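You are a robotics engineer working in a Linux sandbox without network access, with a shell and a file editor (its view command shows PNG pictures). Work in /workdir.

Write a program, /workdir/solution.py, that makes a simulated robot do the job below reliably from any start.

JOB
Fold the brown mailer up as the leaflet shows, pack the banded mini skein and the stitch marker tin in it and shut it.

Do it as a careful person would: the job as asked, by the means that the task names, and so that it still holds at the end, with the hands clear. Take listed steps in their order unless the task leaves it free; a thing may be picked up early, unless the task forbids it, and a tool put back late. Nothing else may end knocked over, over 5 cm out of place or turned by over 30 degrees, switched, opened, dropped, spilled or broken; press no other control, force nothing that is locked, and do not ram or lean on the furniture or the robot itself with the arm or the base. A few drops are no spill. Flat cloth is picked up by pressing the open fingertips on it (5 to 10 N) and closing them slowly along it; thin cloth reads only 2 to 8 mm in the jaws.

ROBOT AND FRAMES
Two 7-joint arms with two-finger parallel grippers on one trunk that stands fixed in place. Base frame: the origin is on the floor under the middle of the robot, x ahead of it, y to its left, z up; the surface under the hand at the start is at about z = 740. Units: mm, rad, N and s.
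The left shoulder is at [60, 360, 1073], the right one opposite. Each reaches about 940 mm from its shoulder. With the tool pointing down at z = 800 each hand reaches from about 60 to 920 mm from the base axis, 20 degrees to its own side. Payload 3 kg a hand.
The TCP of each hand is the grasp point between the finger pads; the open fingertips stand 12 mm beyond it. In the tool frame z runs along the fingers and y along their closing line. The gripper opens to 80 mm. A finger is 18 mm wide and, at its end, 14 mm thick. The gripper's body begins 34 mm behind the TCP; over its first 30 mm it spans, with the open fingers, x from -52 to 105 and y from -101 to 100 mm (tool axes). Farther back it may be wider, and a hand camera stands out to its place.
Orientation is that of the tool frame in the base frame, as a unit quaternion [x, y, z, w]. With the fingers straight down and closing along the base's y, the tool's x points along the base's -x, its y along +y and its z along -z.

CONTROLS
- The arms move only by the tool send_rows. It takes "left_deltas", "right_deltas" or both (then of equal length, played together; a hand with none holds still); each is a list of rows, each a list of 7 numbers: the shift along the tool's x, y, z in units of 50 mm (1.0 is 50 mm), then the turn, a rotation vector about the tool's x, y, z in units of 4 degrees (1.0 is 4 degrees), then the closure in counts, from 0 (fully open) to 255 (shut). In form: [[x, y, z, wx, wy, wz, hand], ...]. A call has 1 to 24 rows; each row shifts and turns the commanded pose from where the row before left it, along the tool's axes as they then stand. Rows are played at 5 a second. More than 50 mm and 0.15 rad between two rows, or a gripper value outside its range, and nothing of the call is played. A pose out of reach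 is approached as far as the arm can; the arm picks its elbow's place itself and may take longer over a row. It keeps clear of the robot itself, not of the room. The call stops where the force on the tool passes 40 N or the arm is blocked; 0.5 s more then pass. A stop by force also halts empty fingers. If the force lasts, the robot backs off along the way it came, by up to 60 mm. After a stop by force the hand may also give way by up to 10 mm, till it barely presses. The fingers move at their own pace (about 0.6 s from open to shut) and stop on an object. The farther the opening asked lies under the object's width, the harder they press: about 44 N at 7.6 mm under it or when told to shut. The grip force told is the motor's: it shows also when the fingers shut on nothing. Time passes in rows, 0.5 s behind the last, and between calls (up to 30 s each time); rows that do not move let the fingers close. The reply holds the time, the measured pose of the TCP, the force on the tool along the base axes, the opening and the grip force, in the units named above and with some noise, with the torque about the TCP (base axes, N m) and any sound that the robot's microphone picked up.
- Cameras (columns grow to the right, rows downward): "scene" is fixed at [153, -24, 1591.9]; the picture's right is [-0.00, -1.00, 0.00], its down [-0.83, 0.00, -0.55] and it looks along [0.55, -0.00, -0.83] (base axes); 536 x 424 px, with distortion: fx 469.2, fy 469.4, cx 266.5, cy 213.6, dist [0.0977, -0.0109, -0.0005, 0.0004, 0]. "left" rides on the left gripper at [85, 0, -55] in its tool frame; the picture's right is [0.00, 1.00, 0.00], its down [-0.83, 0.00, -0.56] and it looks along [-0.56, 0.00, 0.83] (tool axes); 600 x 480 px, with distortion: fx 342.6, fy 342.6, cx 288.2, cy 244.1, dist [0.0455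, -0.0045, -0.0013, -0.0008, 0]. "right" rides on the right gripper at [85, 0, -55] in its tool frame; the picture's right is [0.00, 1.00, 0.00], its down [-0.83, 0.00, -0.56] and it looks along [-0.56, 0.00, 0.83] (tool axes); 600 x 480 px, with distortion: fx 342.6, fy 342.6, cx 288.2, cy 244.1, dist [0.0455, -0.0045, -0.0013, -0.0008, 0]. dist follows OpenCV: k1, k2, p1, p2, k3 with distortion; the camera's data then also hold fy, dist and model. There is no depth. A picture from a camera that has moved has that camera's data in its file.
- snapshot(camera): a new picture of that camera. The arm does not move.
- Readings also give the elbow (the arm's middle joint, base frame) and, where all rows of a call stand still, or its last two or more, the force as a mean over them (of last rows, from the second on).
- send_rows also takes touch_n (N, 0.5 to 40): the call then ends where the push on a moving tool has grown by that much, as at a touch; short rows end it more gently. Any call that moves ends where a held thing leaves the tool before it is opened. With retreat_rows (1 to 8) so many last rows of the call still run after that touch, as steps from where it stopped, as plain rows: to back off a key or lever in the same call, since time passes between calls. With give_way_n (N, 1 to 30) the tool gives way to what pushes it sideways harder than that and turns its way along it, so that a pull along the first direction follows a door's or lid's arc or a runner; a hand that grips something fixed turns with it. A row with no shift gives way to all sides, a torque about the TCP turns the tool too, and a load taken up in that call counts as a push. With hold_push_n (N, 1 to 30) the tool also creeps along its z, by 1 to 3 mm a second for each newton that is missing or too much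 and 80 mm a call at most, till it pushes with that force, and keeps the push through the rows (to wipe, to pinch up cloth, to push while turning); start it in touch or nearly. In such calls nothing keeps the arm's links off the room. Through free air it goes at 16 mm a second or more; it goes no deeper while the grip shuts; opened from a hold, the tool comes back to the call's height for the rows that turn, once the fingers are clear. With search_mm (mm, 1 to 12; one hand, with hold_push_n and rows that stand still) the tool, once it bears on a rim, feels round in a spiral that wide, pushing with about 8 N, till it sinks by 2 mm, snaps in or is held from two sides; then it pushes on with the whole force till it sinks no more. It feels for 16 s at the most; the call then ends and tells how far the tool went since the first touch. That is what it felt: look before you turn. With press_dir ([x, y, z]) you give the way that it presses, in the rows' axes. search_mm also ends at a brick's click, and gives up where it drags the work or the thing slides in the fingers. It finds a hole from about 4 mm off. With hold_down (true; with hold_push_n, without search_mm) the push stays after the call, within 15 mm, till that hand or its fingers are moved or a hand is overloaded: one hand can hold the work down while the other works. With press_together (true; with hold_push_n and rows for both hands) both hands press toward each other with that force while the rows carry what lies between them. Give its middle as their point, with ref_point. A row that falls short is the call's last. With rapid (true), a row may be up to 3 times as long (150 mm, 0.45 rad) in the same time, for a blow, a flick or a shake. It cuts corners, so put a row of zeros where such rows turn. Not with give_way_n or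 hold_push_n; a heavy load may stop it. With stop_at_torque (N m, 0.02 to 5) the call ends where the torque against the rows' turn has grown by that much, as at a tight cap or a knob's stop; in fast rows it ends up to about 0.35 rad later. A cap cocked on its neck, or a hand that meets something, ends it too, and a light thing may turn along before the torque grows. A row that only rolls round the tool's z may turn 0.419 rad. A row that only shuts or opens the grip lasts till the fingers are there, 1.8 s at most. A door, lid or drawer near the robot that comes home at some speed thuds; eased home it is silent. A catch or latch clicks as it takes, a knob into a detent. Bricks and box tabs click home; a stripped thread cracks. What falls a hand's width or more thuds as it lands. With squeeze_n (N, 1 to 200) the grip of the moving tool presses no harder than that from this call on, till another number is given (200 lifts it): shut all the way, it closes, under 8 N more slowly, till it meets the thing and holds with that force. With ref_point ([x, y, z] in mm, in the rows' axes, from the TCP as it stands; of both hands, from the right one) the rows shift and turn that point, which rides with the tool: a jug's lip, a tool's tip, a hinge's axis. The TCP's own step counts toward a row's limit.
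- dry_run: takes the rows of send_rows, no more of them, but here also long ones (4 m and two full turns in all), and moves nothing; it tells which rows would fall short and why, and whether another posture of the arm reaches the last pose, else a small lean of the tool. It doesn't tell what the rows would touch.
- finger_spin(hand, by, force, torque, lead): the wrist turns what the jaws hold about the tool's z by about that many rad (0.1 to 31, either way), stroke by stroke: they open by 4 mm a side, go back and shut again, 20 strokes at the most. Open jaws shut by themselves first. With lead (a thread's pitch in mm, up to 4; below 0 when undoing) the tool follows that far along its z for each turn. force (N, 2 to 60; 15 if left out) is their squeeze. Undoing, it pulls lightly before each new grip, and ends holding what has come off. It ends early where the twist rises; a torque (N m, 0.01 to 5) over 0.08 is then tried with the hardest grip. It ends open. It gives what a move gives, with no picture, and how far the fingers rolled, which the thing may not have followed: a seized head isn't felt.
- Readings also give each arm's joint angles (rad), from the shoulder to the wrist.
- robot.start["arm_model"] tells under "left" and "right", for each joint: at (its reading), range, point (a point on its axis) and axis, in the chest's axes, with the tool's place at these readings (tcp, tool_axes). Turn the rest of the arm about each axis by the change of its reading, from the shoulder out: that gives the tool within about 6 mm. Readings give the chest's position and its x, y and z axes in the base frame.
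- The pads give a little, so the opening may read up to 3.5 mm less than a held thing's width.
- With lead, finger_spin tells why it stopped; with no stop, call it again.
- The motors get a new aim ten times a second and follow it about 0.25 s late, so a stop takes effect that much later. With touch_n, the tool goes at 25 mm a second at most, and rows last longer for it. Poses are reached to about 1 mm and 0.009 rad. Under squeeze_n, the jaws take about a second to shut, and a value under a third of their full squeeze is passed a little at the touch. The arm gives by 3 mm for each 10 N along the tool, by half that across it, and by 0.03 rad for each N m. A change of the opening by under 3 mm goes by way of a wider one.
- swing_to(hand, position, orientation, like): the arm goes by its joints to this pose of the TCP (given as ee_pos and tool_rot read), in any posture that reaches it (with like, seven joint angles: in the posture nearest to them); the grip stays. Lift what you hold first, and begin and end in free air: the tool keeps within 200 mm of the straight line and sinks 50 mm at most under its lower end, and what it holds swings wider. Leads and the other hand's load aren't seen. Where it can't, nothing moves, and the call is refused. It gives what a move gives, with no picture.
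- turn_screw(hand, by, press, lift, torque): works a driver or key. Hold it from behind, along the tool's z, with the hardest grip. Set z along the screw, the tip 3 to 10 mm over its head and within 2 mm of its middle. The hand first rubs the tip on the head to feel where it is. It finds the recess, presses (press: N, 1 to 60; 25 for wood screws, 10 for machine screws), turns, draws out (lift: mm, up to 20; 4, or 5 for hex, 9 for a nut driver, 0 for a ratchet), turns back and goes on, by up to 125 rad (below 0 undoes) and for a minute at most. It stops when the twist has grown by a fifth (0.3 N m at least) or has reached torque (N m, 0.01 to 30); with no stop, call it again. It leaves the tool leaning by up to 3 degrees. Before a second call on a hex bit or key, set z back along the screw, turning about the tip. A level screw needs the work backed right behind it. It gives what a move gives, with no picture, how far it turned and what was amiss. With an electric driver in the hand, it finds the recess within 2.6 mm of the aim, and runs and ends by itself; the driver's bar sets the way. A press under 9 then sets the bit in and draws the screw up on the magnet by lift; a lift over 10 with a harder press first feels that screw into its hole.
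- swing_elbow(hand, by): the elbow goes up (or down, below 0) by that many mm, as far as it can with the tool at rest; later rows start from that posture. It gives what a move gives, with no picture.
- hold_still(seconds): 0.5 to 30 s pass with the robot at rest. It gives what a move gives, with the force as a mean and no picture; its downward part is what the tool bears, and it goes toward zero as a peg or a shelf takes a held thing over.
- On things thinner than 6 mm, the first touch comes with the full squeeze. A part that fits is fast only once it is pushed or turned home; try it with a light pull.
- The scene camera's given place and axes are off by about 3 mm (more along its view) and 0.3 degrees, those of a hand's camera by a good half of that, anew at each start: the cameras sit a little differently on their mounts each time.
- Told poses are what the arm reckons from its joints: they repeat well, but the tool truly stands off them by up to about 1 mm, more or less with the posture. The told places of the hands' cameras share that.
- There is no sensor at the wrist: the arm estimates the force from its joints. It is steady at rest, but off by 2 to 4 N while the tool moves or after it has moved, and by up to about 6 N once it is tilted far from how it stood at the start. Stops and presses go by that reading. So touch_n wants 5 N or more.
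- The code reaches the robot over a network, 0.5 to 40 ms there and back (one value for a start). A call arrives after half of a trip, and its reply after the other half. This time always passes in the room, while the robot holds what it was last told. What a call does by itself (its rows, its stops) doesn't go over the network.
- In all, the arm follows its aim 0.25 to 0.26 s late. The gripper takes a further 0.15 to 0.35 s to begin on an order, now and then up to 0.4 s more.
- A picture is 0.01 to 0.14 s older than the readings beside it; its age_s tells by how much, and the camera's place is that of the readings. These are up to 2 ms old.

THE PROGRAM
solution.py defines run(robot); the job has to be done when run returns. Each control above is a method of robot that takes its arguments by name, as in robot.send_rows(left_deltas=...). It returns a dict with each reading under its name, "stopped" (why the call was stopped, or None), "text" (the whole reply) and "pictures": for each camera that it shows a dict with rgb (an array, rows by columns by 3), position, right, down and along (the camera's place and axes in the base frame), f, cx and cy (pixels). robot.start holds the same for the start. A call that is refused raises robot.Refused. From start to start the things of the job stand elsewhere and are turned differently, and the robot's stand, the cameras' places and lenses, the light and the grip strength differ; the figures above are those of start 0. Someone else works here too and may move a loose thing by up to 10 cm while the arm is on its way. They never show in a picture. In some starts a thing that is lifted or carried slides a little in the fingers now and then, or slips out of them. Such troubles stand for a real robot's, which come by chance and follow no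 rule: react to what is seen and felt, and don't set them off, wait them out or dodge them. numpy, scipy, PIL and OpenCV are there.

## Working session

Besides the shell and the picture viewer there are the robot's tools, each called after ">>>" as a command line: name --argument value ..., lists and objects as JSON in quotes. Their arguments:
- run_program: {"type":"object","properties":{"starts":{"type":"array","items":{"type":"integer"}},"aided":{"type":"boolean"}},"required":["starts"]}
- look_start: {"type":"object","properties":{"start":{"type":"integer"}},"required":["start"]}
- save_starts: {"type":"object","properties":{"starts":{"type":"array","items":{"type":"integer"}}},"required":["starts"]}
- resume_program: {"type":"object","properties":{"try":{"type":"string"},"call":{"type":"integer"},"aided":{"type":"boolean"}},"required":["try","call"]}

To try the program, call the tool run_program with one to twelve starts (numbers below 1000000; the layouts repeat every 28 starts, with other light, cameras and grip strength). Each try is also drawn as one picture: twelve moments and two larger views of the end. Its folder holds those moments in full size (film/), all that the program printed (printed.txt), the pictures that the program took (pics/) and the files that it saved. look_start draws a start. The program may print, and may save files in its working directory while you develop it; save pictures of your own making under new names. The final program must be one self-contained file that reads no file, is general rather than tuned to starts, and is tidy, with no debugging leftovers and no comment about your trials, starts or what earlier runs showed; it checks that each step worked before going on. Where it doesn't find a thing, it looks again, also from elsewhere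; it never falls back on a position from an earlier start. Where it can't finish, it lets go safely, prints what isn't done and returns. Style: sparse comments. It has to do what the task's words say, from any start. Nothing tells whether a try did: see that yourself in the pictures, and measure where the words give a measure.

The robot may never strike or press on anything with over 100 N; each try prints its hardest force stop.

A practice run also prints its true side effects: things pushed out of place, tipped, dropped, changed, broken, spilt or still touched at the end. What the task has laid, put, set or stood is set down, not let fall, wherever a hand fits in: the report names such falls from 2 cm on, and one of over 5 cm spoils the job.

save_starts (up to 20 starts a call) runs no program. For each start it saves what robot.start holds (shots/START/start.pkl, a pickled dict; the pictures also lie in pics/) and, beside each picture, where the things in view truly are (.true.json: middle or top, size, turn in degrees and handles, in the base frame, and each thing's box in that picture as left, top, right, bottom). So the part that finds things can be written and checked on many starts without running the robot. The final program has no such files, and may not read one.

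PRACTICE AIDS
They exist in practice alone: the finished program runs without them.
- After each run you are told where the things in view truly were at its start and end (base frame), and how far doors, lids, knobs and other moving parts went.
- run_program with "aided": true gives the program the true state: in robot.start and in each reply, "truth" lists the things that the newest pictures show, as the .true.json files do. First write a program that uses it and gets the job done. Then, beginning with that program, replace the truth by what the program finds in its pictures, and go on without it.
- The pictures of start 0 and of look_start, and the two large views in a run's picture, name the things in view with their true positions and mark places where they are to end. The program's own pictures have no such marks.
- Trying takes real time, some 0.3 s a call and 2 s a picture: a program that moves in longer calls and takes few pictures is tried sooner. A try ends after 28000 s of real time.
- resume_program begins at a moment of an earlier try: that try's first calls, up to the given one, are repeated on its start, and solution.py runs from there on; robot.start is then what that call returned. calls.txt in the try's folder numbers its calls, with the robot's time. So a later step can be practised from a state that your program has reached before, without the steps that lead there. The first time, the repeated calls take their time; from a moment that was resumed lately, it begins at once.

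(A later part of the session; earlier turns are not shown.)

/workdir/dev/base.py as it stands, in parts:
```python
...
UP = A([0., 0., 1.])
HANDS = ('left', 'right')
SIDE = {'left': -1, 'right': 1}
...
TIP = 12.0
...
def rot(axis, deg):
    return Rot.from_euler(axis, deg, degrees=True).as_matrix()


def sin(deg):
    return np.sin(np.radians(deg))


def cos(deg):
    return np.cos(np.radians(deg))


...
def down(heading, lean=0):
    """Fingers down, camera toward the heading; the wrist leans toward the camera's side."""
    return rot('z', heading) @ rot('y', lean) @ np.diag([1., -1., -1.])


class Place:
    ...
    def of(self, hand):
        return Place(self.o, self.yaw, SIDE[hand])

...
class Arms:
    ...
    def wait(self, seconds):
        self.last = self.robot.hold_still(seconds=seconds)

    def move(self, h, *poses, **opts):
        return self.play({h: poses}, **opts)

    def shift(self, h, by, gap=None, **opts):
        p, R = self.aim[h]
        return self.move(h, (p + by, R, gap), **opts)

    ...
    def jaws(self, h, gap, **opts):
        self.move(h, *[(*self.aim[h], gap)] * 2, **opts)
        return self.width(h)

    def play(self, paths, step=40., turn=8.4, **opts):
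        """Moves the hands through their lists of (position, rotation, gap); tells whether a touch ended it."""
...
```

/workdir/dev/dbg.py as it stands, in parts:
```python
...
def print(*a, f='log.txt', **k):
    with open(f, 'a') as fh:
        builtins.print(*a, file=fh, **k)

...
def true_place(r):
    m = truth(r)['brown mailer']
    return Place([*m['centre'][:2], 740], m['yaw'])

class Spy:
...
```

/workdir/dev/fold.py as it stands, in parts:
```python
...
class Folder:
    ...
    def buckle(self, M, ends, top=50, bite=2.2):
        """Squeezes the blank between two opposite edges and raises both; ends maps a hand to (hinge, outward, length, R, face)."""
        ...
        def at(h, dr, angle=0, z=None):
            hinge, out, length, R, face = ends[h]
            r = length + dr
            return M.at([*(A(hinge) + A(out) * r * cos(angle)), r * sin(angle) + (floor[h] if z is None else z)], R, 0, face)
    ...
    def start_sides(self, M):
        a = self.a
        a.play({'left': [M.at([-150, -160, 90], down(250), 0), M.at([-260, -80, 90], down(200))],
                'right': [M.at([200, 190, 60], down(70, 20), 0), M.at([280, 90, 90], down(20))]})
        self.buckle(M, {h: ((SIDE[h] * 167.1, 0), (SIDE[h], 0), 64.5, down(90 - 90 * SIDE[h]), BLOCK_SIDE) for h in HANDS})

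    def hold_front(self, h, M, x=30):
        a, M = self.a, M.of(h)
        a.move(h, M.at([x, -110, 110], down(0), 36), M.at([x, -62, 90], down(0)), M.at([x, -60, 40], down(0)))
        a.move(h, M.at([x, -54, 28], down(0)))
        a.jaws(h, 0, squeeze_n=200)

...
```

```bash
cd /workdir && cat dev/fold.py && cat dev/e1.py dev/e2.py dev/dbg.py dev/mk.sh dev/logs.sh
```

```text
FRONT, BACK, LID, TUCK = -54., 54., 121., 225.5
PIVOT = A([0, 41, 0.])
FRONT_NOTCH, BACK_NOTCH = [(1, 0, 139), (0, -1, 56)], [(1, 0, 139), (0, 1, 56)]
TUCK_NOTCH = [(1, 0, 77), (.336, .942, 233.2)]
BLOCK_SIDE, CAMERA_SIDE = (-9, 0, TIP), (9, 0, TIP)


class Folder:
    def __init__(self, arms):
        self.a = arms
        self.x = -20

    def press(self, h, M, xy, R, force=18):
        a = self.a
        z = 3 + 9 * abs(R[2, 0])
        a.move(h, M.at([*xy, z + 12], R, 80), M.at([*xy, z + 4], R))
        if not a.move(h, M.at([*xy, z - 5], R), step=.8, touch_n=6):
            raise Trouble('no touch')
        p, R = a.aim[h]
        a.move(h, *[(p, R, None)] * 4, hold_push_n=force, hold_down=True, press_dir=list(map(float, -R[2])))
        a.sync(h)

    def let_go(self, h, by=(0, 0, 25)):
        self.a.shift(h, A(by, float))
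        self.a.sync(h)

    def notch(self, h, M, which, clear, z):
        side, edges = which
        R = down(-90 * SIDE[h] - M.yaw)
        normals = A([[side * nx, ny] for nx, ny, _ in edges])
        reach = A([d for *_, d in edges]) + np.abs(normals @ R[:2, :2]) @ [9, 14] + clear
        return M.at([*np.linalg.solve(normals, reach), z], R, 0)

    def slide(self, M, goal):
        """Cages the flat blank between both hands at two opposite notches and takes it toward the goal."""
        a, turn = self.a, wrap(goal.yaw - M.yaw)
        way = [M] + [Place(goal.world(PIVOT) - rot('z', yaw) @ PIVOT, yaw)
                     for yaw in M.yaw + np.linspace(0, turn, int(abs(turn) / 6) + 2)]
        choices = []
        for side in (-1, 1):
            for far in (BACK_NOTCH, TUCK_NOTCH):
                for pair in ([(side, FRONT_NOTCH), (-side, far)], [(-side, far), (side, FRONT_NOTCH)]):
                    spare = []
                    for W in way:
                        l, r = (self.notch(h, W, n, 8, 0)[0][:2] for h, n in zip(HANDS, pair))
                        spare.append(min(765 - np.hypot(*(l - [60, 360])), 765 - np.hypot(*(r - [60, -360])), l[1] - r[1] - 170, l[0] - 230, r[0] - 230))
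                    n = next((i for i, v in enumerate(spare) if v < 0), len(way))
                    choices.append((n, min(spare[:n + 1]), pair))
        n, _, pair = max(choices, key=lambda c: c[:2])
        if n < 2:
            raise Trouble('the blank is out of reach')

        def both(*stops, **opts):
            a.play({h: [self.notch(h, W, which, clear, z) for W, clear, z in stops] for h, which in zip(HANDS, pair)}, **opts)
        both((M, 8, 120), (M, 8, 8))
        both((M, 8, 1), step=2)
        both((M, .5, 1), step=3)
        both(*[(W, .5, 1) for W in way[1:n]], step=18)
        both((way[n - 1], 8, 3), (way[n - 1], 8, 120))
        return way[n - 1]

    def buckle(self, M, ends, top=50, bite=2.2):
        """Squeezes the blank between two opposite edges and raises both; ends maps a hand to (hinge, outward, length, R, face)."""
        a, floor = self.a, {}

        def at(h, dr, angle=0, z=None):
            hinge, out, length, R, face = ends[h]
            r = length + dr
            return M.at([*(A(hinge) + A(out) * r * cos(angle)), r * sin(angle) + (floor[h] if z is None else z)], R, 0, face)
        a.play({h: [at(h, 7, 0, 60), at(h, 7, 0, 12), at(h, 7, 0, 4)] for h in HANDS})
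        for h in HANDS:
            a.move(h, at(h, 7, 0, -4), step=.6, touch_n=6)
            floor[h] = M.local(a.point(h, ends[h][4]))[2] + .2
        a.play({h: [at(h, d) for d in (5, 3, 2)] for h in HANDS})
        a.play({h: [at(h, d) for d in np.linspace(1.3, -bite, 6)] for h in HANDS})
        arc = top * A([.03, .08, .15, .23, .31, .4, .5, .6, .7, .8, .9, 1, 1, 1])
        a.move('left', *[at('left', -bite, t) for t in arc], at('left', 6, top), at('left', 10, 25), at('left', 6, 0, 6))
        stop = -ends['left'][2] * (1 - cos(23)) - bite
        a.move('left', *[at('left', d, 0, 6) for d in np.linspace(2, stop, 9)])
        a.move('right', *[at('right', -bite, t) for t in arc])
        a.play({'left': [at('left', 0, 0, 6), at('left', 8, 0, 6)], 'right': [at('right', 6, top), at('right', 14, 30)]})

    def start_walls(self, M):
        a = self.a
        ends = {'left': ((-26, FRONT), (0, -1), 67.5, down(270), BLOCK_SIDE),
                'right': ((-26, TUCK), (0, 1), 58.5, down(270), CAMERA_SIDE)}
        a.play({'left': [M.at([-150, -140, 120], down(230), 0)], 'right': [M.at([80, 250, 120], down(300), 0)]})
        self.buckle(M, ends)

    def on_wall(self, h, M, angle, r=None):
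        """The pose in which the left hand bears on the front wall, or the right on the back wall, at that angle."""
        out, r = SIDE[h], r or np.interp(angle, [60, 160], [61, 50])
        R = down(90 * out, np.interp(angle, [12, 45, 140, 160], [27, 42, 42, 23]))
        return M.at([-26, out * (54 + r * cos(angle) + 1.5 * sin(angle)), r * sin(angle) + 1.5 - 1.5 * cos(angle)], R, 0, BLOCK_SIDE)

    def fold_front(self, M):
        a = self.a
        R = down(90, 28)
        a.play({'right': [M.at([0, 200, 110], down(0), 80), M.at([22, 16, 60], R)],
                'left': [M.at([-26, -145, 40], down(270, 20)), self.on_wall('left', M, 7, 76)]})
        self.press('right', M, (22, 16), R, 14)
        a.move('left', self.on_wall('left', M, 9, 64), self.on_wall('left', M, 15, 60), step=4)
        a.move('left', *[self.on_wall('left', M, t) for t in range(25, 136, 10)])
        a.move('left', *[self.on_wall('left', M, t) for t in range(138, 157, 2)])
        self.let_go('right')

    def pull_back(self, M):
        a, x = self.a, -10
        G = down(0)
        a.move('right', M.at([x, 150, 60], down(90, 10), 70), M.at([x, 255, 70], G), M.at([x, 255, 6], G))
        a.move('right', *[M.at([x, TUCK + 60 * cos(t) - 35, 60 * sin(t) - 15], G) for t in (21, 27, 33, 40, 50, 60)], step=8)
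        a.move('right', M.at([x, TUCK, 44], G))
        a.jaws('right', 0, squeeze_n=15)
        path = []
        for back in range(0, 91, 5):
            lid = back + min(15, 8 + back)
            path.append(M.at([x, BACK + 67 * cos(back) + 104.5 * cos(lid), 45 + 67 * sin(back) + 104.5 * sin(lid)], G))
        a.move('right', *path[:8])
        a.move('right', *path[8:])
        a.wait(2)
        a.move('right', *path[:10:-1])
        a.jaws('right', 50)
        a.shift('right', UP * 40)

    def fold_back(self, M):
        a, x = self.a, -26

        def both(*pairs, **opts):
            a.play({h: [self.on_wall(h, M, t[i]) for t in pairs] for i, h in enumerate(HANDS)}, **opts)
        a.move('right', M.at([x, 230, 250], down(45), 0), M.at([x, 285, 190], down(90)), M.at([x, 285, 30], down(90)), M.at([x, 195, 25], down(90, 15)), M.at([x, 150, 25], down(90, 30)))
        a.move('right', *[self.on_wall('right', M, t) for t in (40, 50, 60, 70, 80, 90)], step=15)
        both((156, 95), (145, 105), (135, 115), (125, 125), *[(118, t) for t in range(134, 161, 2)])
        a.wait(6)
        both((115, 145), (112, 125), (105, 110), (95, 95), (80, 80), (65, 60), (55, 45))

    def start_sides(self, M):
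        a = self.a
        a.play({'left': [M.at([-150, -160, 90], down(250), 0), M.at([-260, -80, 90], down(200))],
                'right': [M.at([200, 190, 60], down(70, 20), 0), M.at([280, 90, 90], down(20))]})
        self.buckle(M, {h: ((SIDE[h] * 167.1, 0), (SIDE[h], 0), 64.5, down(90 - 90 * SIDE[h]), BLOCK_SIDE) for h in HANDS})

    def hold_front(self, h, M, x=30):
        a, M = self.a, M.of(h)
        a.move(h, M.at([x, -110, 110], down(0), 36), M.at([x, -62, 90], down(0)), M.at([x, -60, 40], down(0)))
        a.move(h, M.at([x, -54, 28], down(0)))
        a.jaws(h, 0, squeeze_n=200)

    def drop_front(self, h, M):
        a, M = self.a, M.of(h)
        a.jaws(h, 30)
        a.move(h, M.at([30, -58, 100], down(0)), M.at([200, -90, 120], down(0)))

    def fold_ears(self, h, M):
        a, M = self.a, M.of(h)
        R = down(180, -55)
        way = [M.at([240, -80, 130], down(0), 56), M.at([240, -80, 130], down(270)), M.at([220, -20, 100], down(180, -20)), M.at([160, 20, 45], R)]
        a.move(h, *way, M.at([155, 46, 22], R))
        a.move(h, *[M.at([x, y, 18], R) for x, y in ((124, 46), (124, 14), (120, -6), (114, -20))], step=12)
        a.move(h, M.at([124, 0, 18], R), M.at([155, 0, 22], R), M.at([158, -100, 22], R, 0))
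        a.move(h, *[M.at([x, -y, 18], R) for x, y in ((124, 100), (124, 55), (120, 35), (114, 22))], step=12)
        a.move(h, M.at([150, -20, 22], R))
        a.move(h, M.at([150, 0, 22], R, 80))
        a.move(h, M.at([118, 0, 18], R), step=12)
        a.jaws(h, 30)
        a.move(h, M.at([72, 0, 18], R), step=8)
        a.jaws(h, 58)
        a.wait(5)
        a.jaws(h, 30)
        a.move(h, M.at([140, 0, 22], R), step=20)
        a.move(h, *way[::-1])

def run(robot):
    robot = Spy(robot)
    a = Arms(robot); f = Folder(a)
    P = lambda: true_place(a.last)
    try:
        f.slide(P(), Place([520, -88, 740], -110))
        f.start_walls(P())
        M = P()
        f.fold_front(M)
        f.pull_back(P())
        f.fold_back(P())
        f.start_sides(P())
        f.hold_front('left', P())
        f.fold_ears('right', P())
    except Trouble as e:
        print('TROUBLE', e)

def run(robot):
    robot = Spy(robot)
    a = Arms(robot); f = Folder(a)
    P = lambda: true_place(a.last)
    try:
        M = P()
        a.move('right', M.at([-26, 170, 35], down(90, 35)), M.at([200, 190, 60], down(70, 20), 0), M.at([280, 60, 100], down(0)))
        a.move('left', M.at([-26, -130, 100], down(250, 10)))
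        f.hold_front('left', P())
        f.fold_ears('right', P())
        f.drop_front('left', P())
        f.hold_front('right', P())
        f.fold_ears('left', P())
        f.drop_front('right', P())
    except Trouble as e:
        print('TROUBLE', e)

import builtins, traceback, pickle
np.set_printoptions(precision=1, suppress=True, linewidth=200)
SHORT = {'front wall': 'F', 'back wall': 'B', 'lid': 'lid', 'tuck flap': 'tuck', 'left front ear': 'lfe', 'left back ear': 'lbe', 'right front ear': 'rfe', 'right back ear': 'rbe', 'left outer wall': 'lo', 'left wall top': 'lt', 'left inner wall': 'li', 'right outer wall': 'ro', 'right wall top': 'rt', 'right inner wall': 'ri', 'left lid wing': 'lw', 'right lid wing': 'rw'}

def print(*a, f='log.txt', **k):
    with open(f, 'a') as fh:
        builtins.print(*a, file=fh, **k)

def truth(r):
    return {t['name']: t for t in r.get('truth', [])}

def angles(r):
    T = truth(r)
    s = ' '.join('%s=%.0f' % (v, T['brown mailer ' + k]['now']) for k, v in SHORT.items() if 'brown mailer ' + k in T and abs(T['brown mailer ' + k]['now']) > 1)
    m = T.get('brown mailer')
    return s + (' | %d %d %d y%d t%d' % (*m['centre'], m['yaw'], m['tilt']) if m else '')

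def true_place(r):
    m = truth(r)['brown mailer']
    return Place([*m['centre'][:2], 740], m['yaw'])

class Spy:
    def __init__(self, robot):
        self._r = robot; self.start = robot.start; self.Refused = robot.Refused; self.n = 0; self.M = None
    def __getattr__(self, name):
        def call(**k):
            r = getattr(self._r, name)(**k)
            if name == 'dry_run': return r
            self.n += 1
            st = [f for f in traceback.extract_stack()[:-1] if f.name not in ('play', 'move', 'shift', 'jaws', 'wait')][-1]
            M = self.M() if self.M else true_place(r) if 'brown mailer' in truth(r) else Place([0, 0, 740], 0)
            s = ''
            for h in HANDS:
                if h + '_deltas' in k:
                    p = A(r[h + '_ee_pos']) + Rot.from_quat(r[h + '_tool_rot']).as_matrix()[:, 2] * TIP
                    s += ' %s(%.0f %.0f %.1f)F(%.0f %.0f %.0f)w%.1f' % (h[0], *M.local(p), *(A(r[h + '_wrist_force']) @ M.R), r[h + '_width'])
            odd = [l[:130] for l in r['text'].split('\n') if not l.startswith(('left_', 'right_', 'chest', 'time', 'left joints', 'right joints', 'stops so')) and name != 'snapshot']
            odd = ['touch' if 'as much as' in l else l for l in odd]
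            print('%d %.0fs %s%s %s %s' % (self.n, r.get('time', 0), st.name if name != 'snapshot' else 'pic', s, angles(r), ' '.join(odd)))
            with open('trace.pkl', 'ab') as fh:
                pickle.dump((self.n, name, {a: b for a, b in r.items() if a != 'pictures'}), fh)
            return r
        return call
cd /workdir; cat dev/base.py dev/dbg.py "$@" > solution.py; python3 -m py_compile solution.py
cd /workdir; for d in $(ls -d runs/* | tail -$1); do echo $d; cut -c1-${4:-200} $d/log.txt | sed -n "$2,$3p"; done; date
```

```bash
cd /workdir && ls runs | tail -5; cat runs/032_start55/calls.txt | cut -c1-100 | tail -8; sh dev/logs.sh 1 1 60 220; ls runs/032_start55 runs/032_start55/film
```

```text
028_start55
029_start55
030_start55
031_start55
032_start55
75 177.5 s send_rows
76 183.0 s hold_still
77 184.7 s send_rows
78 186.0 s send_rows
79 191.3 s send_rows
80 192.6 s send_rows
81 193.9 s send_rows
82 195.8 s send_rows
runs/032_start55
1 98s run r(280 59 100.4)F(0 -2 -1)w0.0 F=89 B=83 lfe=-15 lbe=-11 rfe=-15 rbe=-11 | 522 -88 741 y-111 t0 
2 100s run l(-26 -130 99.3)F(-3 0 -2)w0.0 F=89 B=83 lid=-16 lfe=-15 rfe=-15 rbe=-11 | 522 -88 741 y-111 t0 
3 103s hold_front l(-30 -60 39.1)F(-1 -0 1)w36.0 F=89 B=83 lid=-16 lfe=-15 lbe=-11 rfe=-15 | 522 -88 741 y-111 t0 
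4 104s hold_front l(-30 -54 26.9)F(-3 -1 -0)w36.0 F=89 B=83 lid=-16 lfe=-15 lbe=-11 rfe=-15 | 522 -88 741 y-111 t0 
5 105s hold_front l(-30 -54 27.1)F(-1 -1 1)w2.6 F=90 B=82 lid=-16 lfe=-15 lbe=-11 rfe=-15 | 522 -88 742 y-111 t0 
6 110s fold_ears r(223 -31 105.8)F(1 -2 0)w56.3 F=90 B=78 lid=-16 lfe=-15 lbe=-11 rfe=-15 rbe=-11 | 522 -88 742 y-111 t0 
7 113s fold_ears r(155 46 22.1)F(3 -2 3)w56.3 F=90 B=77 lfe=-15 lbe=-11 rfe=-15 rbe=-11 | 522 -88 742 y-111 t0 
8 115s fold_ears r(113 -19 18.1)F(2 -1 -0)w56.3 F=90 B=93 lid=-16 lfe=-15 lbe=-11 rfe=-23 rbe=68 | 521 -88 742 y-111 t0 
9 117s fold_ears r(158 -100 22.4)F(2 -3 1)w35.4 F=90 B=81 lid=-16 lfe=-15 lbe=-11 rfe=-15 rbe=31 | 522 -88 742 y-111 t0 
10 120s fold_ears r(115 -25 18.1)F(3 -5 1)w0.0 F=90 B=79 lfe=-15 lbe=-11 rfe=66 rbe=31 | 523 -87 742 y-110 t0 
11 121s fold_ears r(149 -20 22.2)F(-0 -4 2)w0.0 F=90 B=78 lfe=-15 lbe=-11 rfe=31 rbe=31 | 522 -88 742 y-111 t0 
12 122s fold_ears r(150 -0 22.1)F(1 -3 1)w80.0 F=90 B=78 lfe=-15 lbe=-11 rfe=31 rbe=31 | 522 -88 742 y-111 t0 
13 123s fold_ears r(118 -2 18.1)F(5 -2 2)w80.0 F=90 B=78 lfe=-15 lbe=-11 rfe=33 rbe=41 | 522 -88 742 y-110 t0 
14 127s fold_ears r(119 -3 18.4)F(4 -2 3)w30.4 F=90 B=78 lfe=-15 lbe=-11 rfe=59 rbe=62 | 523 -87 742 y-110 t0 
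15 129s fold_ears r(75 -2 17.7)F(4 -1 2)w30.2 F=90 B=77 lfe=-15 lbe=-11 rfe=135 rbe=126 | 523 -86 742 y-110 t0 
16 130s fold_ears r(71 0 17.9)F(2 -1 2)w58.0 F=90 B=66 lfe=-15 lbe=-11 rfe=158 rbe=143 | 522 -88 742 y-111 t0 
17 136s fold_ears F=90 B=66 lfe=-15 lbe=-11 rfe=158 rbe=142 | 522 -88 742 y-111 t0 
18 139s fold_ears r(72 0 18.1)F(1 -1 0)w29.9 F=90 B=66 lfe=-15 lbe=-11 rfe=135 rbe=126 | 522 -88 742 y-111 t0 
19 140s fold_ears r(140 -0 22.5)F(0 -3 1)w29.9 F=90 B=66 lfe=-15 lbe=-11 rfe=93 rbe=83 | 522 -88 742 y-111 t0 
20 146s fold_ears r(240 -80 130.3)F(1 -1 0)w56.0 F=90 B=68 lid=-16 lfe=-15 lbe=-11 rfe=93 rbe=83 | 522 -88 742 y-111 t0 
21 147s fold_ears r(240 -81 130.2)F(-0 0 1)w56.0 F=90 B=68 lid=-16 lfe=-15 lbe=-11 rfe=93 rbe=83 | 522 -88 741 y-111 t0 
22 148s drop_front l(-30 -54 27.2)F(1 0 -0)w30.7 F=89 B=68 lid=-16 lfe=-15 lbe=-11 rfe=93 rbe=83 | 522 -88 741 y-111 t0 
23 150s drop_front l(-200 -91 119.0)F(1 1 -1)w30.7 F=89 lfe=-15 lbe=-11 rfe=93 rbe=83 | 522 -88 741 y-111 t0 
24 153s hold_front r(29 -60 40.0)F(-1 -1 0)w38.0 F=89 B=68 lid=-16 lfe=-15 rfe=93 rbe=83 | 522 -88 741 y-111 t0 
25 154s hold_front r(30 -54 28.0)F(-0 -1 1)w38.0 F=89 B=68 lid=-16 lfe=-15 rfe=93 rbe=83 | 522 -88 741 y-111 t0 
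26 156s hold_front r(30 -54 28.1)F(-0 -1 1)w2.6 F=90 B=69 lid=-16 lfe=-15 rfe=93 rbe=83 | 522 -88 742 y-111 t0 
27 161s fold_ears l(-220 -20 98.4)F(-3 -0 -0)w56.5 F=90 B=70 lfe=-15 lbe=-11 rfe=93 rbe=83 | 522 -88 742 y-111 t0 
28 163s fold_ears l(-155 44 20.8)F(-1 -2 -0)w56.5 F=90 B=70 lfe=-15 lbe=-11 rfe=93 rbe=83 | 523 -88 742 y-111 t0 
29 165s fold_ears l(-116 -20 17.0)F(-4 2 -1)w56.5 F=90 B=88 lfe=-26 lbe=67 rfe=93 rbe=83 | 522 -89 742 y-111 t0 
30 167s fold_ears l(-159 -101 20.8)F(-2 0 0)w0.0 F=90 B=82 lid=-16 lfe=-15 lbe=31 rfe=93 rbe=83 | 522 -89 742 y-111 t0 
31 170s fold_ears l(-116 -27 16.6)F(-4 -1 -1)w0.0 F=90 B=80 lfe=66 lbe=31 rfe=93 rbe=83 | 523 -90 742 y-112 t0 
32 170s fold_ears l(-151 -21 20.7)F(-1 -2 -0)w0.0 F=90 B=79 lfe=30 lbe=31 rfe=93 rbe=83 | 522 -89 742 y-111 t0 
33 172s fold_ears l(-151 -2 20.2)F(-2 -2 -2)w79.8 F=90 B=78 lfe=30 lbe=31 rfe=93 rbe=83 | 523 -89 742 y-111 t0 
34 173s fold_ears l(-120 -1 17.0)F(-4 2 -1)w79.8 F=90 B=78 lfe=31 lbe=42 rfe=93 rbe=83 | 522 -89 742 y-111 t0 
35 175s fold_ears l(-120 -1 16.9)F(-3 -0 -2)w30.2 F=90 B=80 lfe=59 lbe=63 rfe=93 rbe=83 | 522 -89 742 y-111 t0 
36 176s fold_ears l(-75 -2 16.8)F(-6 -1 -0)w30.2 F=90 B=78 lfe=135 lbe=126 rfe=93 rbe=83 | 522 -90 742 y-112 t0 
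37 178s fold_ears l(-71 -1 17.3)F(-1 -1 -0)w58.0 F=90 B=68 lfe=161 lbe=143 rfe=93 rbe=83 | 523 -88 742 y-111 t0 
38 183s fold_ears F=90 B=67 lfe=160 lbe=142 rfe=92 rbe=83 | 522 -89 742 y-111 t0 
39 185s fold_ears l(-74 -2 16.7)F(-1 -2 -0)w29.9 F=90 B=67 lfe=136 lbe=126 rfe=92 rbe=83 | 523 -89 742 y-111 t0 
40 186s fold_ears l(-141 -1 20.9)F(-2 0 -2)w30.2 F=90 B=67 lfe=94 lbe=82 rfe=92 rbe=83 | 523 -89 742 y-111 t0 
41 191s fold_ears l(-241 -81 127.8)F(-2 1 -0)w56.0 F=90 B=69 lid=-16 lfe=94 lbe=82 rfe=92 rbe=83 | 522 -89 742 y-111 t0 
42 193s fold_ears l(-242 -82 128.5)F(-2 -1 0)w56.0 F=90 B=69 lid=-16 lfe=94 lbe=82 rfe=92 rbe=83 | 523 -89 742 y-111 t0 
43 194s drop_front r(29 -55 28.2)F(-1 -0 2)w30.4 F=90 B=69 lid=-16 lfe=94 lbe=82 rfe=92 rbe=83 | 523 -89 741 y-111 t0 
44 196s drop_front r(200 -90 120.3)F(-2 -1 -0)w30.4 F=90 lfe=94 lbe=82 rfe=92 rbe=83 | 523 -89 741 y-111 t0 
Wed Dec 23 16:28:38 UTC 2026
runs/032_start55:
calls.txt
film
film.png
log.txt
printed.txt
solution.py
trace.pkl

runs/032_start55/film:
00_0s.png
01_11s.png
02_31s.png
03_43s.png
04_62s.png
05_75s.png
06_98s.png
07_111s.png
08_136s.png
09_154s.png
10_183s.png
11_196s.png
```

View /workdir/runs/032_start55/film.png

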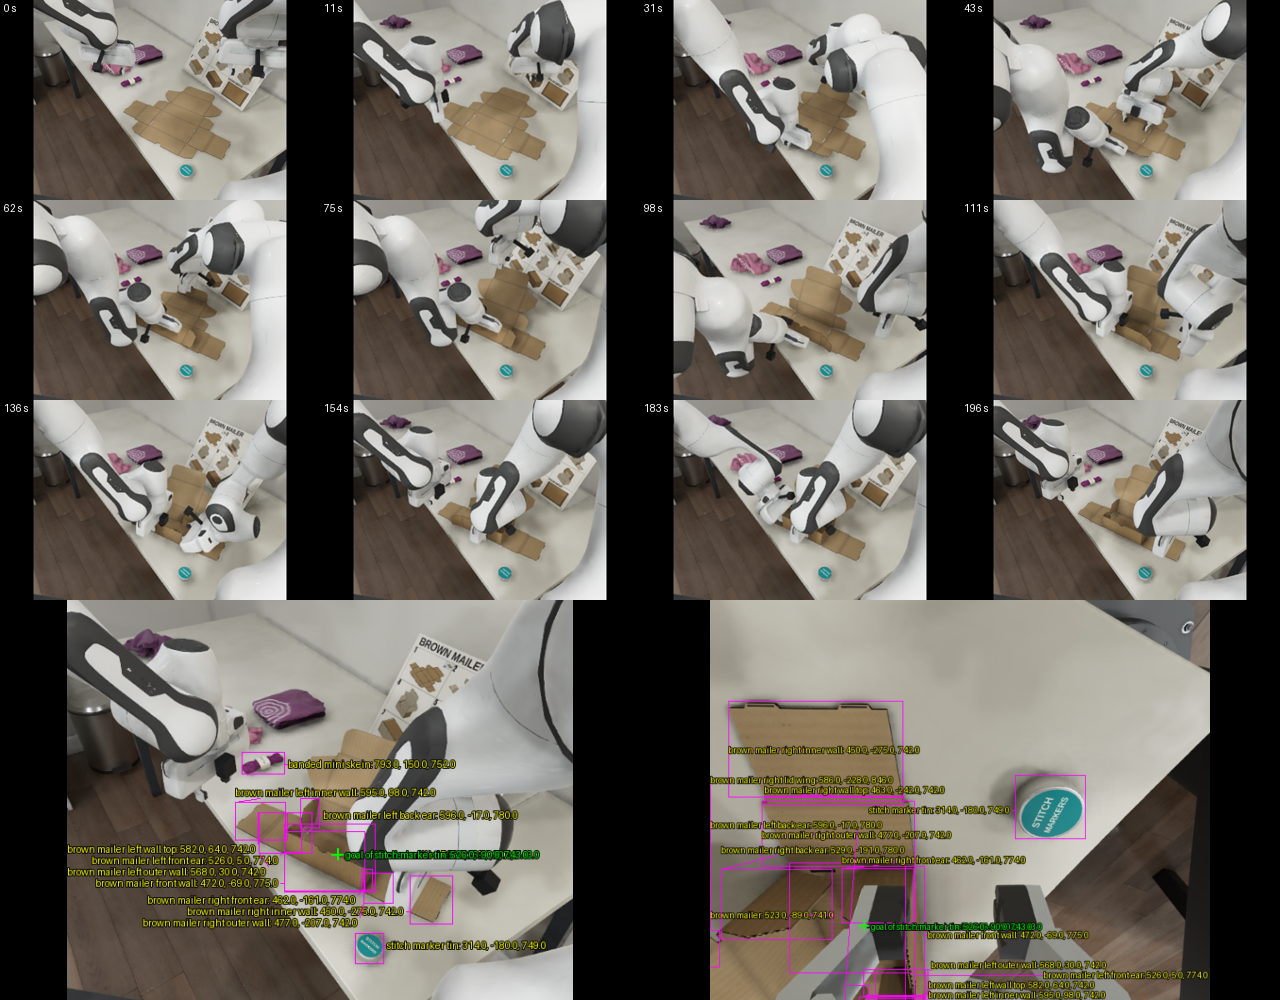

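```bash
cd /workdir && python3 - <<'E'
s=open('dev/fold.py').read()
old=s[s.index("        a.play({'left': [M.at([-150, -160, 90]"):s.index("        self.buckle(M, {h: ((SIDE")]
s=s.replace(old,"        a.play({h: [M.of(h).at([250, -20, 100], down(0), 0)] for h in HANDS})\n")
s+='''
    def raise_side(self, h, M):
        a, M = self.a, M.of(h)
        G, outer = tilted(15), (0, -25, TIP)
        a.move(h, M.at([250, -20, 90], down(0), 50), M.at([245, -6, 70], G, 50, outer), M.at([245, -6, 5], G, 50, outer))
        a.move(h, *[M.at([167 + 63 * cos(t), -6, 63 * sin(t) - 13], G, 50, outer) for t in (17, 24, 32, 40, 50, 60)], step=8)
        a.move(h, M.at([167 + 46 * cos(75), -6, 2 + 46 * sin(75)], G))
        a.jaws(h, 0, squeeze_n=15)
        path = []
        for wall in range(0, 91, 6):
            flap = np.interp(wall, [0, 90], [75, 110])
            top = (wall + flap) / 2
            path.append(M.at([93.3 + 67 * cos(wall) + 6.8 * cos(top) + 46 * cos(flap), -6,
                              2 + 67 * sin(wall) + 6.8 * sin(top) + 46 * sin(flap)], tilted(90 - flap)))
        a.move(h, *path[:8])
        a.move(h, *path[8:])
        a.wait(2)
        a.move(h, *path[:9:-1])
        a.jaws(h, 50, squeeze_n=200)
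        a.shift(h, UP * 35)

    def roll_side(self, h, M):
        a, M = self.a, M.of(h)

        def inner(x, z, tilt, gap):
            return M.at([x, -6, z], tilted(tilt), gap, (0, gap / 2, TIP))

        def outer(x, z, tilt, gap):
            return M.at([x, -6, z], tilted(tilt), gap, (0, -gap / 2, TIP))
        a.move(h, inner(185, 145, 20, 50), inner(185, 95, 20, 50))
        a.move(h, inner(140, 100, 20, 50), inner(100, 105, 20, 50), step=12)
        a.move(h, inner(80, 102, 20, 50), inner(62, 92, 20, 50), step=8)
        a.move(h, outer(96, 56, 20, 50), step=8)
        a.move(h, outer(96, 45, 10, 46), outer(96, 32, 0, 42), step=8)
        a.move(h, *[outer(95.5, 30, 0, g) for g in (37, 32, 27, 22)])
        a.move(h, *[outer(95, 30, 0, g) for g in (17, 12)])
        a.move(h, M.at([90, -6, 30], tilted(0), 0))
        a.jaws(h, 0)
        a.jaws(h, 30)
        a.move(h, M.at([90, -6, 110], tilted(0)))
'''
s=s.replace('''

class Folder:''','''

def tilted(deg):
    return rot('y', deg) @ down(270)


class Folder:''')
open('dev/fold.py','w').write(s)
E
cat > dev/e2.py <<'E'

def run(robot):
    robot = Spy(robot)
    a = Arms(robot); f = Folder(a)
    P = lambda: true_place(a.last)
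    try:
        f.start_sides(P())
        M = P()
        a.play({h: [M.of(h).at([250, -20, 100], down(0), 0)] for h in HANDS})
        f.hold_front('left', P(), 60)
        f.raise_side('right', P())
        f.roll_side('right', P())
    except Trouble as e:
        print('TROUBLE', e)
E
sh dev/mk.sh dev/fold.py dev/e2.py
```

```text
(no output)
```

>>> resume_program --try "runs/032_start55" --call 82 --aided true

```text
start 55: the program ran to its end; ended at 240 s after 20 calls; force stops 0; side effects: yarn box front is still touched; yarn box right inner is still touched; picture: runs/033_start55/film.png
truly, at the start (base frame, mm): brown mailer middle [535.0, -109.0, 741.0], turned -112.0 degrees; banded mini skein middle [793.0, 150.0, 752.0], turned 133.0 degrees; brown mailer inside top [539.0, -110.0, 743.0], turned -112.0 degrees; stitch marker tin middle [324.0, -184.0, 749.0], turned -124.0 degrees; brown mailer left inner wall middle [609.0, 77.0, 741.0], turned to 0.0 degrees (shut 90.0, open 0.0); brown mailer left wall top middle [596.0, 43.0, 741.0], turned to 0.0 degrees (shut 90.0, open 0.0); brown mailer left front ear middle [497.0, 29.0, 741.0], turned to -0.0 degrees (shut 90.0, open 0.0); brown mailer left outer wall middle [582.0, 9.0, 741.0], turned to -0.0 degrees (shut 90.0, open 0.0); brown mailer right inner wall middle [461.0, -295.0, 741.0], turned to 0.0 degrees (shut 90.0, open 0.0); brown mailer left back ear middle [657.0, -35.0, 741.0], turned to 0.0 degrees (shut 90.0, open 0.0); brown mailer right back ear middle [573.0, -246.0, 741.0], turned to 0.0 degrees (shut 90.0, open 0.0); brown mailer right wall top middle [475.0, -261.0, 741.0], turned to 0.0 degrees (shut 90.0, open 0.0); brown mailer right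 outer wall middle [488.0, -227.0, 741.0], turned to -0.0 degrees (shut 90.0, open 0.0); brown mailer right lid wing middle [657.0, -272.0, 741.0], turned to 0.0 degrees (shut 90.0, open 0.0); brown mailer front wall middle [454.0, -77.0, 741.0], turned to 0.0 degrees (shut 90.0, open 0.0); brown mailer right front ear middle [413.0, -183.0, 741.0], turned to -0.0 degrees (shut 90.0, open 0.0)
truly, at the end (base frame, mm): brown mailer middle [528.0, -86.0, 747.0], turned -110.0 degrees; brown mailer inside top [532.0, -87.0, 748.0], turned -110.0 degrees; stitch marker tin middle [314.0, -180.0, 749.0], turned -125.0 degrees; brown mailer right inner wall middle [495.0, -175.0, 857.0], turned to 23.3 degrees (shut 90.0, open 0.0); brown mailer left front ear middle [530.0, 9.0, 774.0], turned to 93.5 degrees (shut 90.0, open 0.0); brown mailer right wall top middle [492.0, -183.0, 822.0], turned to 1.0 degrees (shut 90.0, open 0.0); brown mailer front wall middle [477.0, -66.0, 780.0], turned to 89.5 degrees (shut 90.0, open 0.0); brown mailer right outer wall middle [494.0, -178.0, 785.0], turned to 78.1 degrees (shut 90.0, open 0.0); brown mailer right front ear middle [469.0, -157.0, 784.0], turned to 92.5 degrees (shut 90.0, open 0.0); brown mailer left outer wall middle [572.0, 33.0, 741.0], turned to 3.3 degrees (shut 90.0, open 0.0); brown mailer right back ear middle [536.0, -185.0, 790.0], turned to 84.6 degrees (shut 90.0, open 0.0); brown mailer right lid wing middle [593.0, -218.0, 858.0], turned to 0.1 degrees (shut 90.0, open 0.0); brown mailer back wall middle [590.0, -107.0, 778.0], turned to 70.3 degrees (shut 90.0, open 0.0); brown mailer lid middle [630.0, -118.0, 852.0], turned to -15.8 degrees (shut 90.0, open 0.0); brown mailer left lid wing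 middle [667.0, -18.0, 846.0], turned to 0.1 degrees (shut 90.0, open 0.0); mailer leaflet middle [899.0, -317.0, 873.0], turned -135.0 degrees
truly, parts that move: brown mailer left inner wall turns from 90 (shut) to 0 (open) degrees: 0 at the start, 0 to 0 on the way, 0 at the end; brown mailer left wall top turns from 90 (shut) to 0 (open) degrees: 0 at the start, 0 to 0 on the way, 0 at the end; brown mailer left front ear turns from 90 (shut) to 0 (open) degrees: -0 at the start, -26 to 160.7 on the way, 93.5 at the end; brown mailer left outer wall turns from 90 (shut) to 0 (open) degrees: -0 at the start, -0 to 3.3 on the way, 3.3 at the end; brown mailer right inner wall turns from 90 (shut) to 0 (open) degrees: 0 at the start, 0 to 56.5 on the way, 23.3 at the end; brown mailer left back ear turns from 90 (shut) to 0 (open) degrees: 0 at the start, -11.2 to 143.1 on the way, 82.3 at the end; brown mailer right back ear turns from 90 (shut) to 0 (open) degrees: 0 at the start, -11.2 to 142.9 on the way, 84.6 at the end; brown mailer right wall top turns from 90 (shut) to 0 (open) degrees: 0 at the start, 0 to 12.5 on the way, 1 at the end
```

```bash
cd /workdir && sh dev/logs.sh 1 1 60 230
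```

```text
runs/033_start55
1 197s start_sides l(-250 -20 100.5)F(-1 -2 -1)w0.0 r(250 -20 100.6)F(1 -1 2)w0.0 F=90 B=69 lfe=94 lbe=82 rfe=92 rbe=83 | 523 -89 741 y-111 t0 
2 199s buckle l(-248 -0 4.4)F(-0 0 -1)w0.0 r(248 -0 4.2)F(0 -1 2)w0.0 F=90 B=69 lfe=94 lbe=82 rfe=92 rbe=83 | 523 -89 741 y-111 t0 
3 202s buckle l(-248 -0 0.1)F(0 -0 -0)w0.0 F=90 B=69 lfe=94 lbe=82 rfe=92 rbe=83 | 523 -89 741 y-111 t0 touch
4 205s buckle r(248 0 0.3)F(1 -1 1)w0.0 F=90 B=69 lfe=94 lbe=82 rfe=92 rbe=83 | 523 -89 741 y-111 t0 touch
5 206s buckle l(-243 -0 0.2)F(-1 0 -1)w0.0 r(244 0 0.4)F(0 -2 1)w0.0 F=90 B=69 lfe=94 lbe=82 rfe=92 rbe=83 | 523 -89 741 y-111 t0 
6 207s buckle l(-242 0 0.2)F(-7 -0 -0)w0.0 r(240 -0 0.3)F(5 -1 1)w0.0 F=90 B=69 lfe=94 lbe=82 rfe=92 rbe=83 | 523 -89 742 y-111 t0 
7 211s buckle l(-244 0 6.2)F(-2 -3 -0)w0.0 F=89 B=69 lfe=94 lbe=82 rfe=92 rbe=83 | 524 -86 742 y-111 t0 
8 214s buckle l(-239 0 6.7)F(-14 -0 1)w0.0 F=89 B=69 lfe=94 lbe=82 rfe=92 rbe=83 | 523 -90 742 y-111 t0 
9 217s buckle r(214 -1 49.2)F(5 -2 4)w0.0 F=89 B=69 lfe=94 lbe=82 rfe=92 rbe=83 rt=12 ri=42 | 523 -93 742 y-111 t0 
10 218s buckle l(-244 -1 6.4)F(-0 -1 -0)w0.0 r(249 -0 40.0)F(-1 -1 1)w0.0 F=89 B=69 lfe=94 lbe=82 rfe=92 rbe=83 ri=17 | 525 -85 742 y-111 t0 
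11 220s run l(-249 -20 99.8)F(-2 0 -2)w0.0 r(250 -19 100.0)F(-0 -2 1)w0.0 F=89 B=69 lfe=94 lbe=82 rfe=92 rbe=83 ri=17 | 525 -85 742 y-111 t0 
12 222s hold_front l(-60 -59 39.1)F(-2 -2 -0)w36.0 F=89 B=69 lid=-16 lfe=94 lbe=82 rfe=92 rbe=83 ri=17 | 525 -85 742 y-111 t0 
13 223s hold_front l(-60 -53 27.6)F(-1 -1 -1)w36.0 F=89 B=69 lid=-16 lfe=94 lbe=82 rfe=92 rbe=83 ri=17 | 525 -85 742 y-111 t0 
14 224s hold_front l(-60 -55 27.5)F(-0 -1 -2)w2.6 F=90 B=70 lid=-16 lfe=94 lbe=82 rfe=92 rbe=83 ri=17 | 526 -86 742 y-111 t0 
15 228s raise_side r(222 -4 11.4)F(1 -1 3)w49.6 F=90 B=70 lfe=94 lbe=82 rfe=92 rbe=83 ri=17 | 526 -85 742 y-111 t0 
16 231s raise_side r(176 -8 48.0)F(4 -1 2)w49.6 F=90 B=70 lfe=94 lbe=82 rfe=92 rbe=83 ro=3 rt=12 ri=41 | 527 -85 742 y-110 t0 
17 231s raise_side r(180 -8 46.1)F(2 -0 2)w49.6 F=90 B=70 lfe=94 lbe=82 rfe=92 rbe=83 ro=3 rt=10 ri=37 | 527 -85 742 y-110 t0 
18 236s raise_side r(176 -6 46.2)F(-3 -2 2)w2.9 F=89 B=70 lfe=94 lbe=82 rfe=92 rbe=83 ro=6 rt=11 ri=56 | 526 -88 742 y-111 t0 
19 238s raise_side r(143 -7 97.8)F(-1 -2 -4)w2.9 F=89 B=70 lfe=94 lbe=82 rfe=92 rbe=83 lo=2 ro=45 rt=6 ri=38 | 527 -88 745 y-111 t2 
20 240s raise_side r(94 -8 119.5)F(7 -3 0)w2.9 F=90 B=70 lid=-16 lfe=94 lbe=82 rfe=92 rbe=85 lo=3 ro=78 ri=23 | 528 -86 747 y-110 t3 right hand out of reach, approached as far as the arm can: row 7 (row 7: the arm would meet the o
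TROUBLE out of reach: row 7 (row 7: the arm would meet the other arm; short by 7.0 mm and 0.035 rad)
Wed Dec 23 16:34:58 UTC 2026
```

```bash
cd /workdir && python3 - <<'E'
s=open('dev/fold.py').read()
s=s.replace("[75, 110])","[75, 88])")
s=s.replace('''        a.move(h, M.at([x, -110, 110], down(0), 36), M.at([x, -62, 90], down(0)), M.at([x, -60, 40], down(0)))
        a.move(h, M.at([x, -54, 28], down(0)))
''','''        R = down(0, 22)
        a.move(h, M.at([x + 30, -110, 110], R, 36), M.at([x + 20, -62, 90], R), M.at([x, -60, 44], R), M.at([x, -54, 38], R))
''')
s=s.replace("a.move(h, M.at([30, -58, 100], down(0)), M.at([200, -90, 120], down(0)))","a.move(h, M.at([50, -58, 100], down(0, 22)), M.at([200, -90, 120], down(0)))")
open('dev/fold.py','w').write(s)
E
cat > dev/e2.py <<'E'

def run(robot):
    robot = Spy(robot)
    a = Arms(robot); f = Folder(a)
    P = lambda: true_place(a.last)
    try:
        f.hold_front('left', P(), 45)
        f.raise_side('right', P())
        f.roll_side('right', P())
    except Trouble as e:
        print('TROUBLE', e)
E
sh dev/mk.sh dev/fold.py dev/e2.py
```

```text
(no output)
```

>>> resume_program --try "runs/033_start55" --call 93 --aided true

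```text
start 55: the program ran to its end; ended at 263 s after 23 calls; force stops 0; side effects: yarn box front is still touched; picture: runs/034_start55/film.png
truly, at the start (base frame, mm): brown mailer middle [535.0, -109.0, 741.0], turned -112.0 degrees; banded mini skein middle [793.0, 150.0, 752.0], turned 133.0 degrees; brown mailer inside top [539.0, -110.0, 743.0], turned -112.0 degrees; stitch marker tin middle [324.0, -184.0, 749.0], turned -124.0 degrees; brown mailer left inner wall middle [609.0, 77.0, 741.0], turned to 0.0 degrees (shut 90.0, open 0.0); brown mailer left wall top middle [596.0, 43.0, 741.0], turned to 0.0 degrees (shut 90.0, open 0.0); brown mailer left front ear middle [497.0, 29.0, 741.0], turned to -0.0 degrees (shut 90.0, open 0.0); brown mailer left outer wall middle [582.0, 9.0, 741.0], turned to -0.0 degrees (shut 90.0, open 0.0); brown mailer right inner wall middle [461.0, -295.0, 741.0], turned to 0.0 degrees (shut 90.0, open 0.0); brown mailer left back ear middle [657.0, -35.0, 741.0], turned to 0.0 degrees (shut 90.0, open 0.0); brown mailer right back ear middle [573.0, -246.0, 741.0], turned to 0.0 degrees (shut 90.0, open 0.0); brown mailer right wall top middle [475.0, -261.0, 741.0], turned to 0.0 degrees (shut 90.0, open 0.0); brown mailer right outer wall middle [488.0, -227.0, 741.0], turned to -0.0 degrees (shut 90.0, open 0.0); brown mailer right lid wing middle [657.0, -272.0, 741.0], turned to 0.0 degrees (shut 90.0, open 0.0); brown mailer front wall middle [454.0, -77.0, 741.0], turned to 0.0 degrees (shut 90.0, open 0.0); brown mailer right front ear middle [413.0, -183.0, 741.0], turned to -0.0 degrees (shut 90.0, open 0.0)
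truly, at the end (base frame, mm): brown mailer middle [525.0, -85.0, 742.0], turned -111.0 degrees; brown mailer inside top [528.0, -87.0, 744.0], turned -111.0 degrees; stitch marker tin middle [314.0, -180.0, 749.0], turned -125.0 degrees; brown mailer right inner wall middle [485.0, -188.0, 822.0], turned to 65.3 degrees (shut 90.0, open 0.0); brown mailer left front ear middle [528.0, 8.0, 774.0], turned to 93.5 degrees (shut 90.0, open 0.0); brown mailer front wall middle [474.0, -66.0, 776.0], turned to 90.2 degrees (shut 90.0, open 0.0); brown mailer right wall top middle [476.0, -212.0, 799.0], turned to 26.5 degrees (shut 90.0, open 0.0); brown mailer right front ear middle [465.0, -157.0, 775.0], turned to 92.4 degrees (shut 90.0, open 0.0); brown mailer right back ear middle [531.0, -187.0, 782.0], turned to 83.2 degrees (shut 90.0, open 0.0); brown mailer right outer wall middle [483.0, -192.0, 770.0], turned to 50.4 degrees (shut 90.0, open 0.0); brown mailer left outer wall middle [570.0, 33.0, 742.0], turned to 0.8 degrees (shut 90.0, open 0.0); brown mailer left back ear middle [598.0, -13.0, 780.0], turned to 82.3 degrees (shut 90.0, open 0.0); brown mailer right lid wing middle [587.0, -223.0, 849.0], turned to 0.1 degrees (shut 90.0, open 0.0); brown mailer back wall middle [586.0, -108.0, 774.0], turned to 70.0 degrees (shut 90.0, open 0.0); brown mailer left wall top middle [583.0, 68.0, 742.0], turned to 1.1 degrees (shut 90.0, open 0.0); brown mailer lid middle [626.0, -123.0, 848.0], turned to -16.0 degrees (shut 90.0, open 0.0)
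truly, parts that move: brown mailer left inner wall turns from 90 (shut) to 0 (open) degrees: 0 at the start, 0 to 14.2 on the way, 13.5 at the end; brown mailer left wall top turns from 90 (shut) to 0 (open) degrees: 0 at the start, 0 to 1.5 on the way, 1.1 at the end; brown mailer left front ear turns from 90 (shut) to 0 (open) degrees: -0 at the start, -0 to 93.7 on the way, 93.5 at the end; brown mailer left outer wall turns from 90 (shut) to 0 (open) degrees: -0 at the start, -0 to 3.3 on the way, 0.8 at the end; brown mailer right inner wall turns from 90 (shut) to 0 (open) degrees: 0 at the start, 0 to 113.1 on the way, 65.3 at the end; brown mailer left back ear turns from 90 (shut) to 0 (open) degrees: 0 at the start, 0 to 82.4 on the way, 82.3 at the end; brown mailer right back ear turns from 90 (shut) to 0 (open) degrees: 0 at the start, 0 to 93 on the way, 83.2 at the end; brown mailer right wall top turns from 90 (shut) to 0 (open) degrees: 0 at the start, -3.8 to 52.4 on the way, 26.5 at the end
```

```bash
cd /workdir && sh dev/logs.sh 1 1 60 230
```

```text
runs/034_start55
1 222s hold_front l(-45 -54 38.1)F(-2 -2 1)w36.0 F=89 B=69 lfe=94 lbe=82 rfe=92 rbe=83 lt=1 li=14 ri=17 | 525 -85 742 y-111 t0 
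2 224s hold_front l(-45 -54 38.1)F(-1 -2 -1)w2.6 F=90 B=69 lfe=94 lbe=82 rfe=92 rbe=83 lt=1 li=14 ri=17 | 525 -85 742 y-111 t0 
3 227s raise_side r(222 -6 10.9)F(2 -2 0)w49.6 F=90 B=70 lfe=94 lbe=82 rfe=92 rbe=83 lt=1 li=14 ri=17 | 525 -85 742 y-111 t0 
4 230s raise_side r(175 -6 48.4)F(5 -1 1)w49.6 F=90 B=71 lfe=94 lbe=82 rfe=92 rbe=83 lt=1 ro=2 rt=12 ri=42 | 525 -85 742 y-111 t0 
5 231s raise_side r(179 -7 46.7)F(4 -1 1)w49.6 F=90 B=71 lfe=94 lbe=82 rfe=92 rbe=83 lt=1 ro=3 rt=11 ri=38 | 526 -85 742 y-111 t0 
6 235s raise_side r(176 -7 47.0)F(-2 -2 1)w2.9 F=89 B=71 lfe=94 lbe=82 rfe=92 rbe=83 lt=1 ro=7 rt=11 ri=55 | 525 -87 742 y-111 t0 
7 238s raise_side r(151 -7 96.6)F(-1 -1 -2)w2.9 F=90 B=71 lfe=94 lbe=82 rfe=92 rbe=83 lo=3 lt=1 ro=42 rt=4 ri=32 | 525 -88 746 y-111 t3 
8 240s raise_side r(93 -7 121.3)F(4 -2 -2)w2.9 F=90 B=71 lfe=94 lbe=82 rfe=92 rbe=88 lo=3 lt=1 ro=88 rt=-4 ri=2 | 526 -87 747 y-111 t3 
9 242s raise_side F=90 B=71 lfe=94 lbe=82 rfe=92 rbe=88 lo=3 lt=1 ro=87 rt=-4 ri=2 | 526 -87 747 y-111 t3 
10 244s raise_side r(131 -8 112.6)F(-2 -2 -3)w2.9 F=90 B=71 lfe=94 lbe=82 rfe=92 rbe=83 lo=3 lt=1 ro=59 rt=1 ri=20 | 526 -88 747 y-111 t3 
11 246s raise_side r(132 -7 112.3)F(-0 -1 0)w49.6 F=90 B=71 lfe=94 lbe=82 rfe=92 rbe=83 lo=2 lt=1 ro=50 rt=1 ri=20 | 525 -87 745 y-111 t2 
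12 247s raise_side r(132 -8 146.9)F(1 -0 -0)w49.3 F=90 B=71 lfe=94 lbe=82 rfe=92 rbe=83 lo=2 lt=1 ro=45 rt=1 ri=20 | 525 -87 745 y-111 t2 
13 248s roll_side r(209 -6 86.5)F(2 -0 1)w49.3 F=90 B=71 lfe=94 lbe=82 rfe=92 rbe=83 lo=2 lt=1 ro=45 rt=1 ri=20 | 525 -87 745 y-111 t2 
14 250s roll_side r(124 -7 95.8)F(2 -1 0)w49.3 F=90 B=71 lfe=94 lbe=82 rfe=92 rbe=87 lo=2 lt=1 ro=84 rt=3 ri=25 | 525 -87 745 y-111 t2 
15 252s roll_side r(87 -7 84.0)F(4 -1 1)w49.3 F=90 B=71 lfe=94 lbe=82 rfe=92 rbe=91 lo=2 lt=1 ro=90 rt=16 ri=51 | 526 -86 745 y-111 t2 
16 253s roll_side r(74 -7 65.6)F(1 -2 3)w49.6 F=90 B=71 lfe=94 lbe=82 rfe=92 rbe=93 lo=2 lt=1 ro=90 rt=41 ri=57 | 525 -86 744 y-111 t2 
17 255s roll_side r(76 -7 32.4)F(-1 -1 4)w41.8 F=90 B=70 lfe=94 lbe=82 rfe=92 rbe=89 lo=1 lt=1 ro=89 rt=52 ri=92 | 525 -86 743 y-111 t1 
18 256s roll_side r(80 -6 31.4)F(-8 -3 4)w28.1 F=90 B=70 lfe=94 lbe=82 rfe=92 rbe=89 lo=1 lt=1 ro=89 rt=45 ri=109 | 524 -88 743 y-111 t1 
19 258s roll_side r(81 -6 31.5)F(-10 -4 2)w27.3 F=90 B=70 lfe=94 lbe=82 rfe=92 rbe=89 lo=1 lt=1 ro=89 rt=43 ri=112 | 523 -90 743 y-111 t1 
20 258s roll_side r(81 -6 31.4)F(-12 -5 3)w27.0 F=90 B=70 lfe=94 lbe=82 rfe=92 rbe=89 lo=1 lt=1 ro=89 rt=43 ri=113 | 523 -90 743 y-111 t1 
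21 259s roll_side r(80 -7 31.3)F(-12 -5 3)w27.0 F=90 B=70 lfe=94 lbe=82 rfe=92 rbe=89 lo=1 lt=1 ro=89 rt=42 ri=113 | 523 -91 743 y-111 t1 
22 262s roll_side r(80 -6 32.4)F(-1 -0 0)w30.4 F=90 B=70 lfe=94 lbe=82 rfe=92 rbe=89 lt=1 ro=89 rt=40 ri=112 | 523 -87 742 y-111 t1 
23 263s roll_side r(92 -7 109.6)F(-2 -1 0)w29.9 F=90 B=70 lfe=94 lbe=82 rfe=92 rbe=83 lt=1 ro=50 rt=26 ri=65 | 525 -85 742 y-111 t1 
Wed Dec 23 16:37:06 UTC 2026
```

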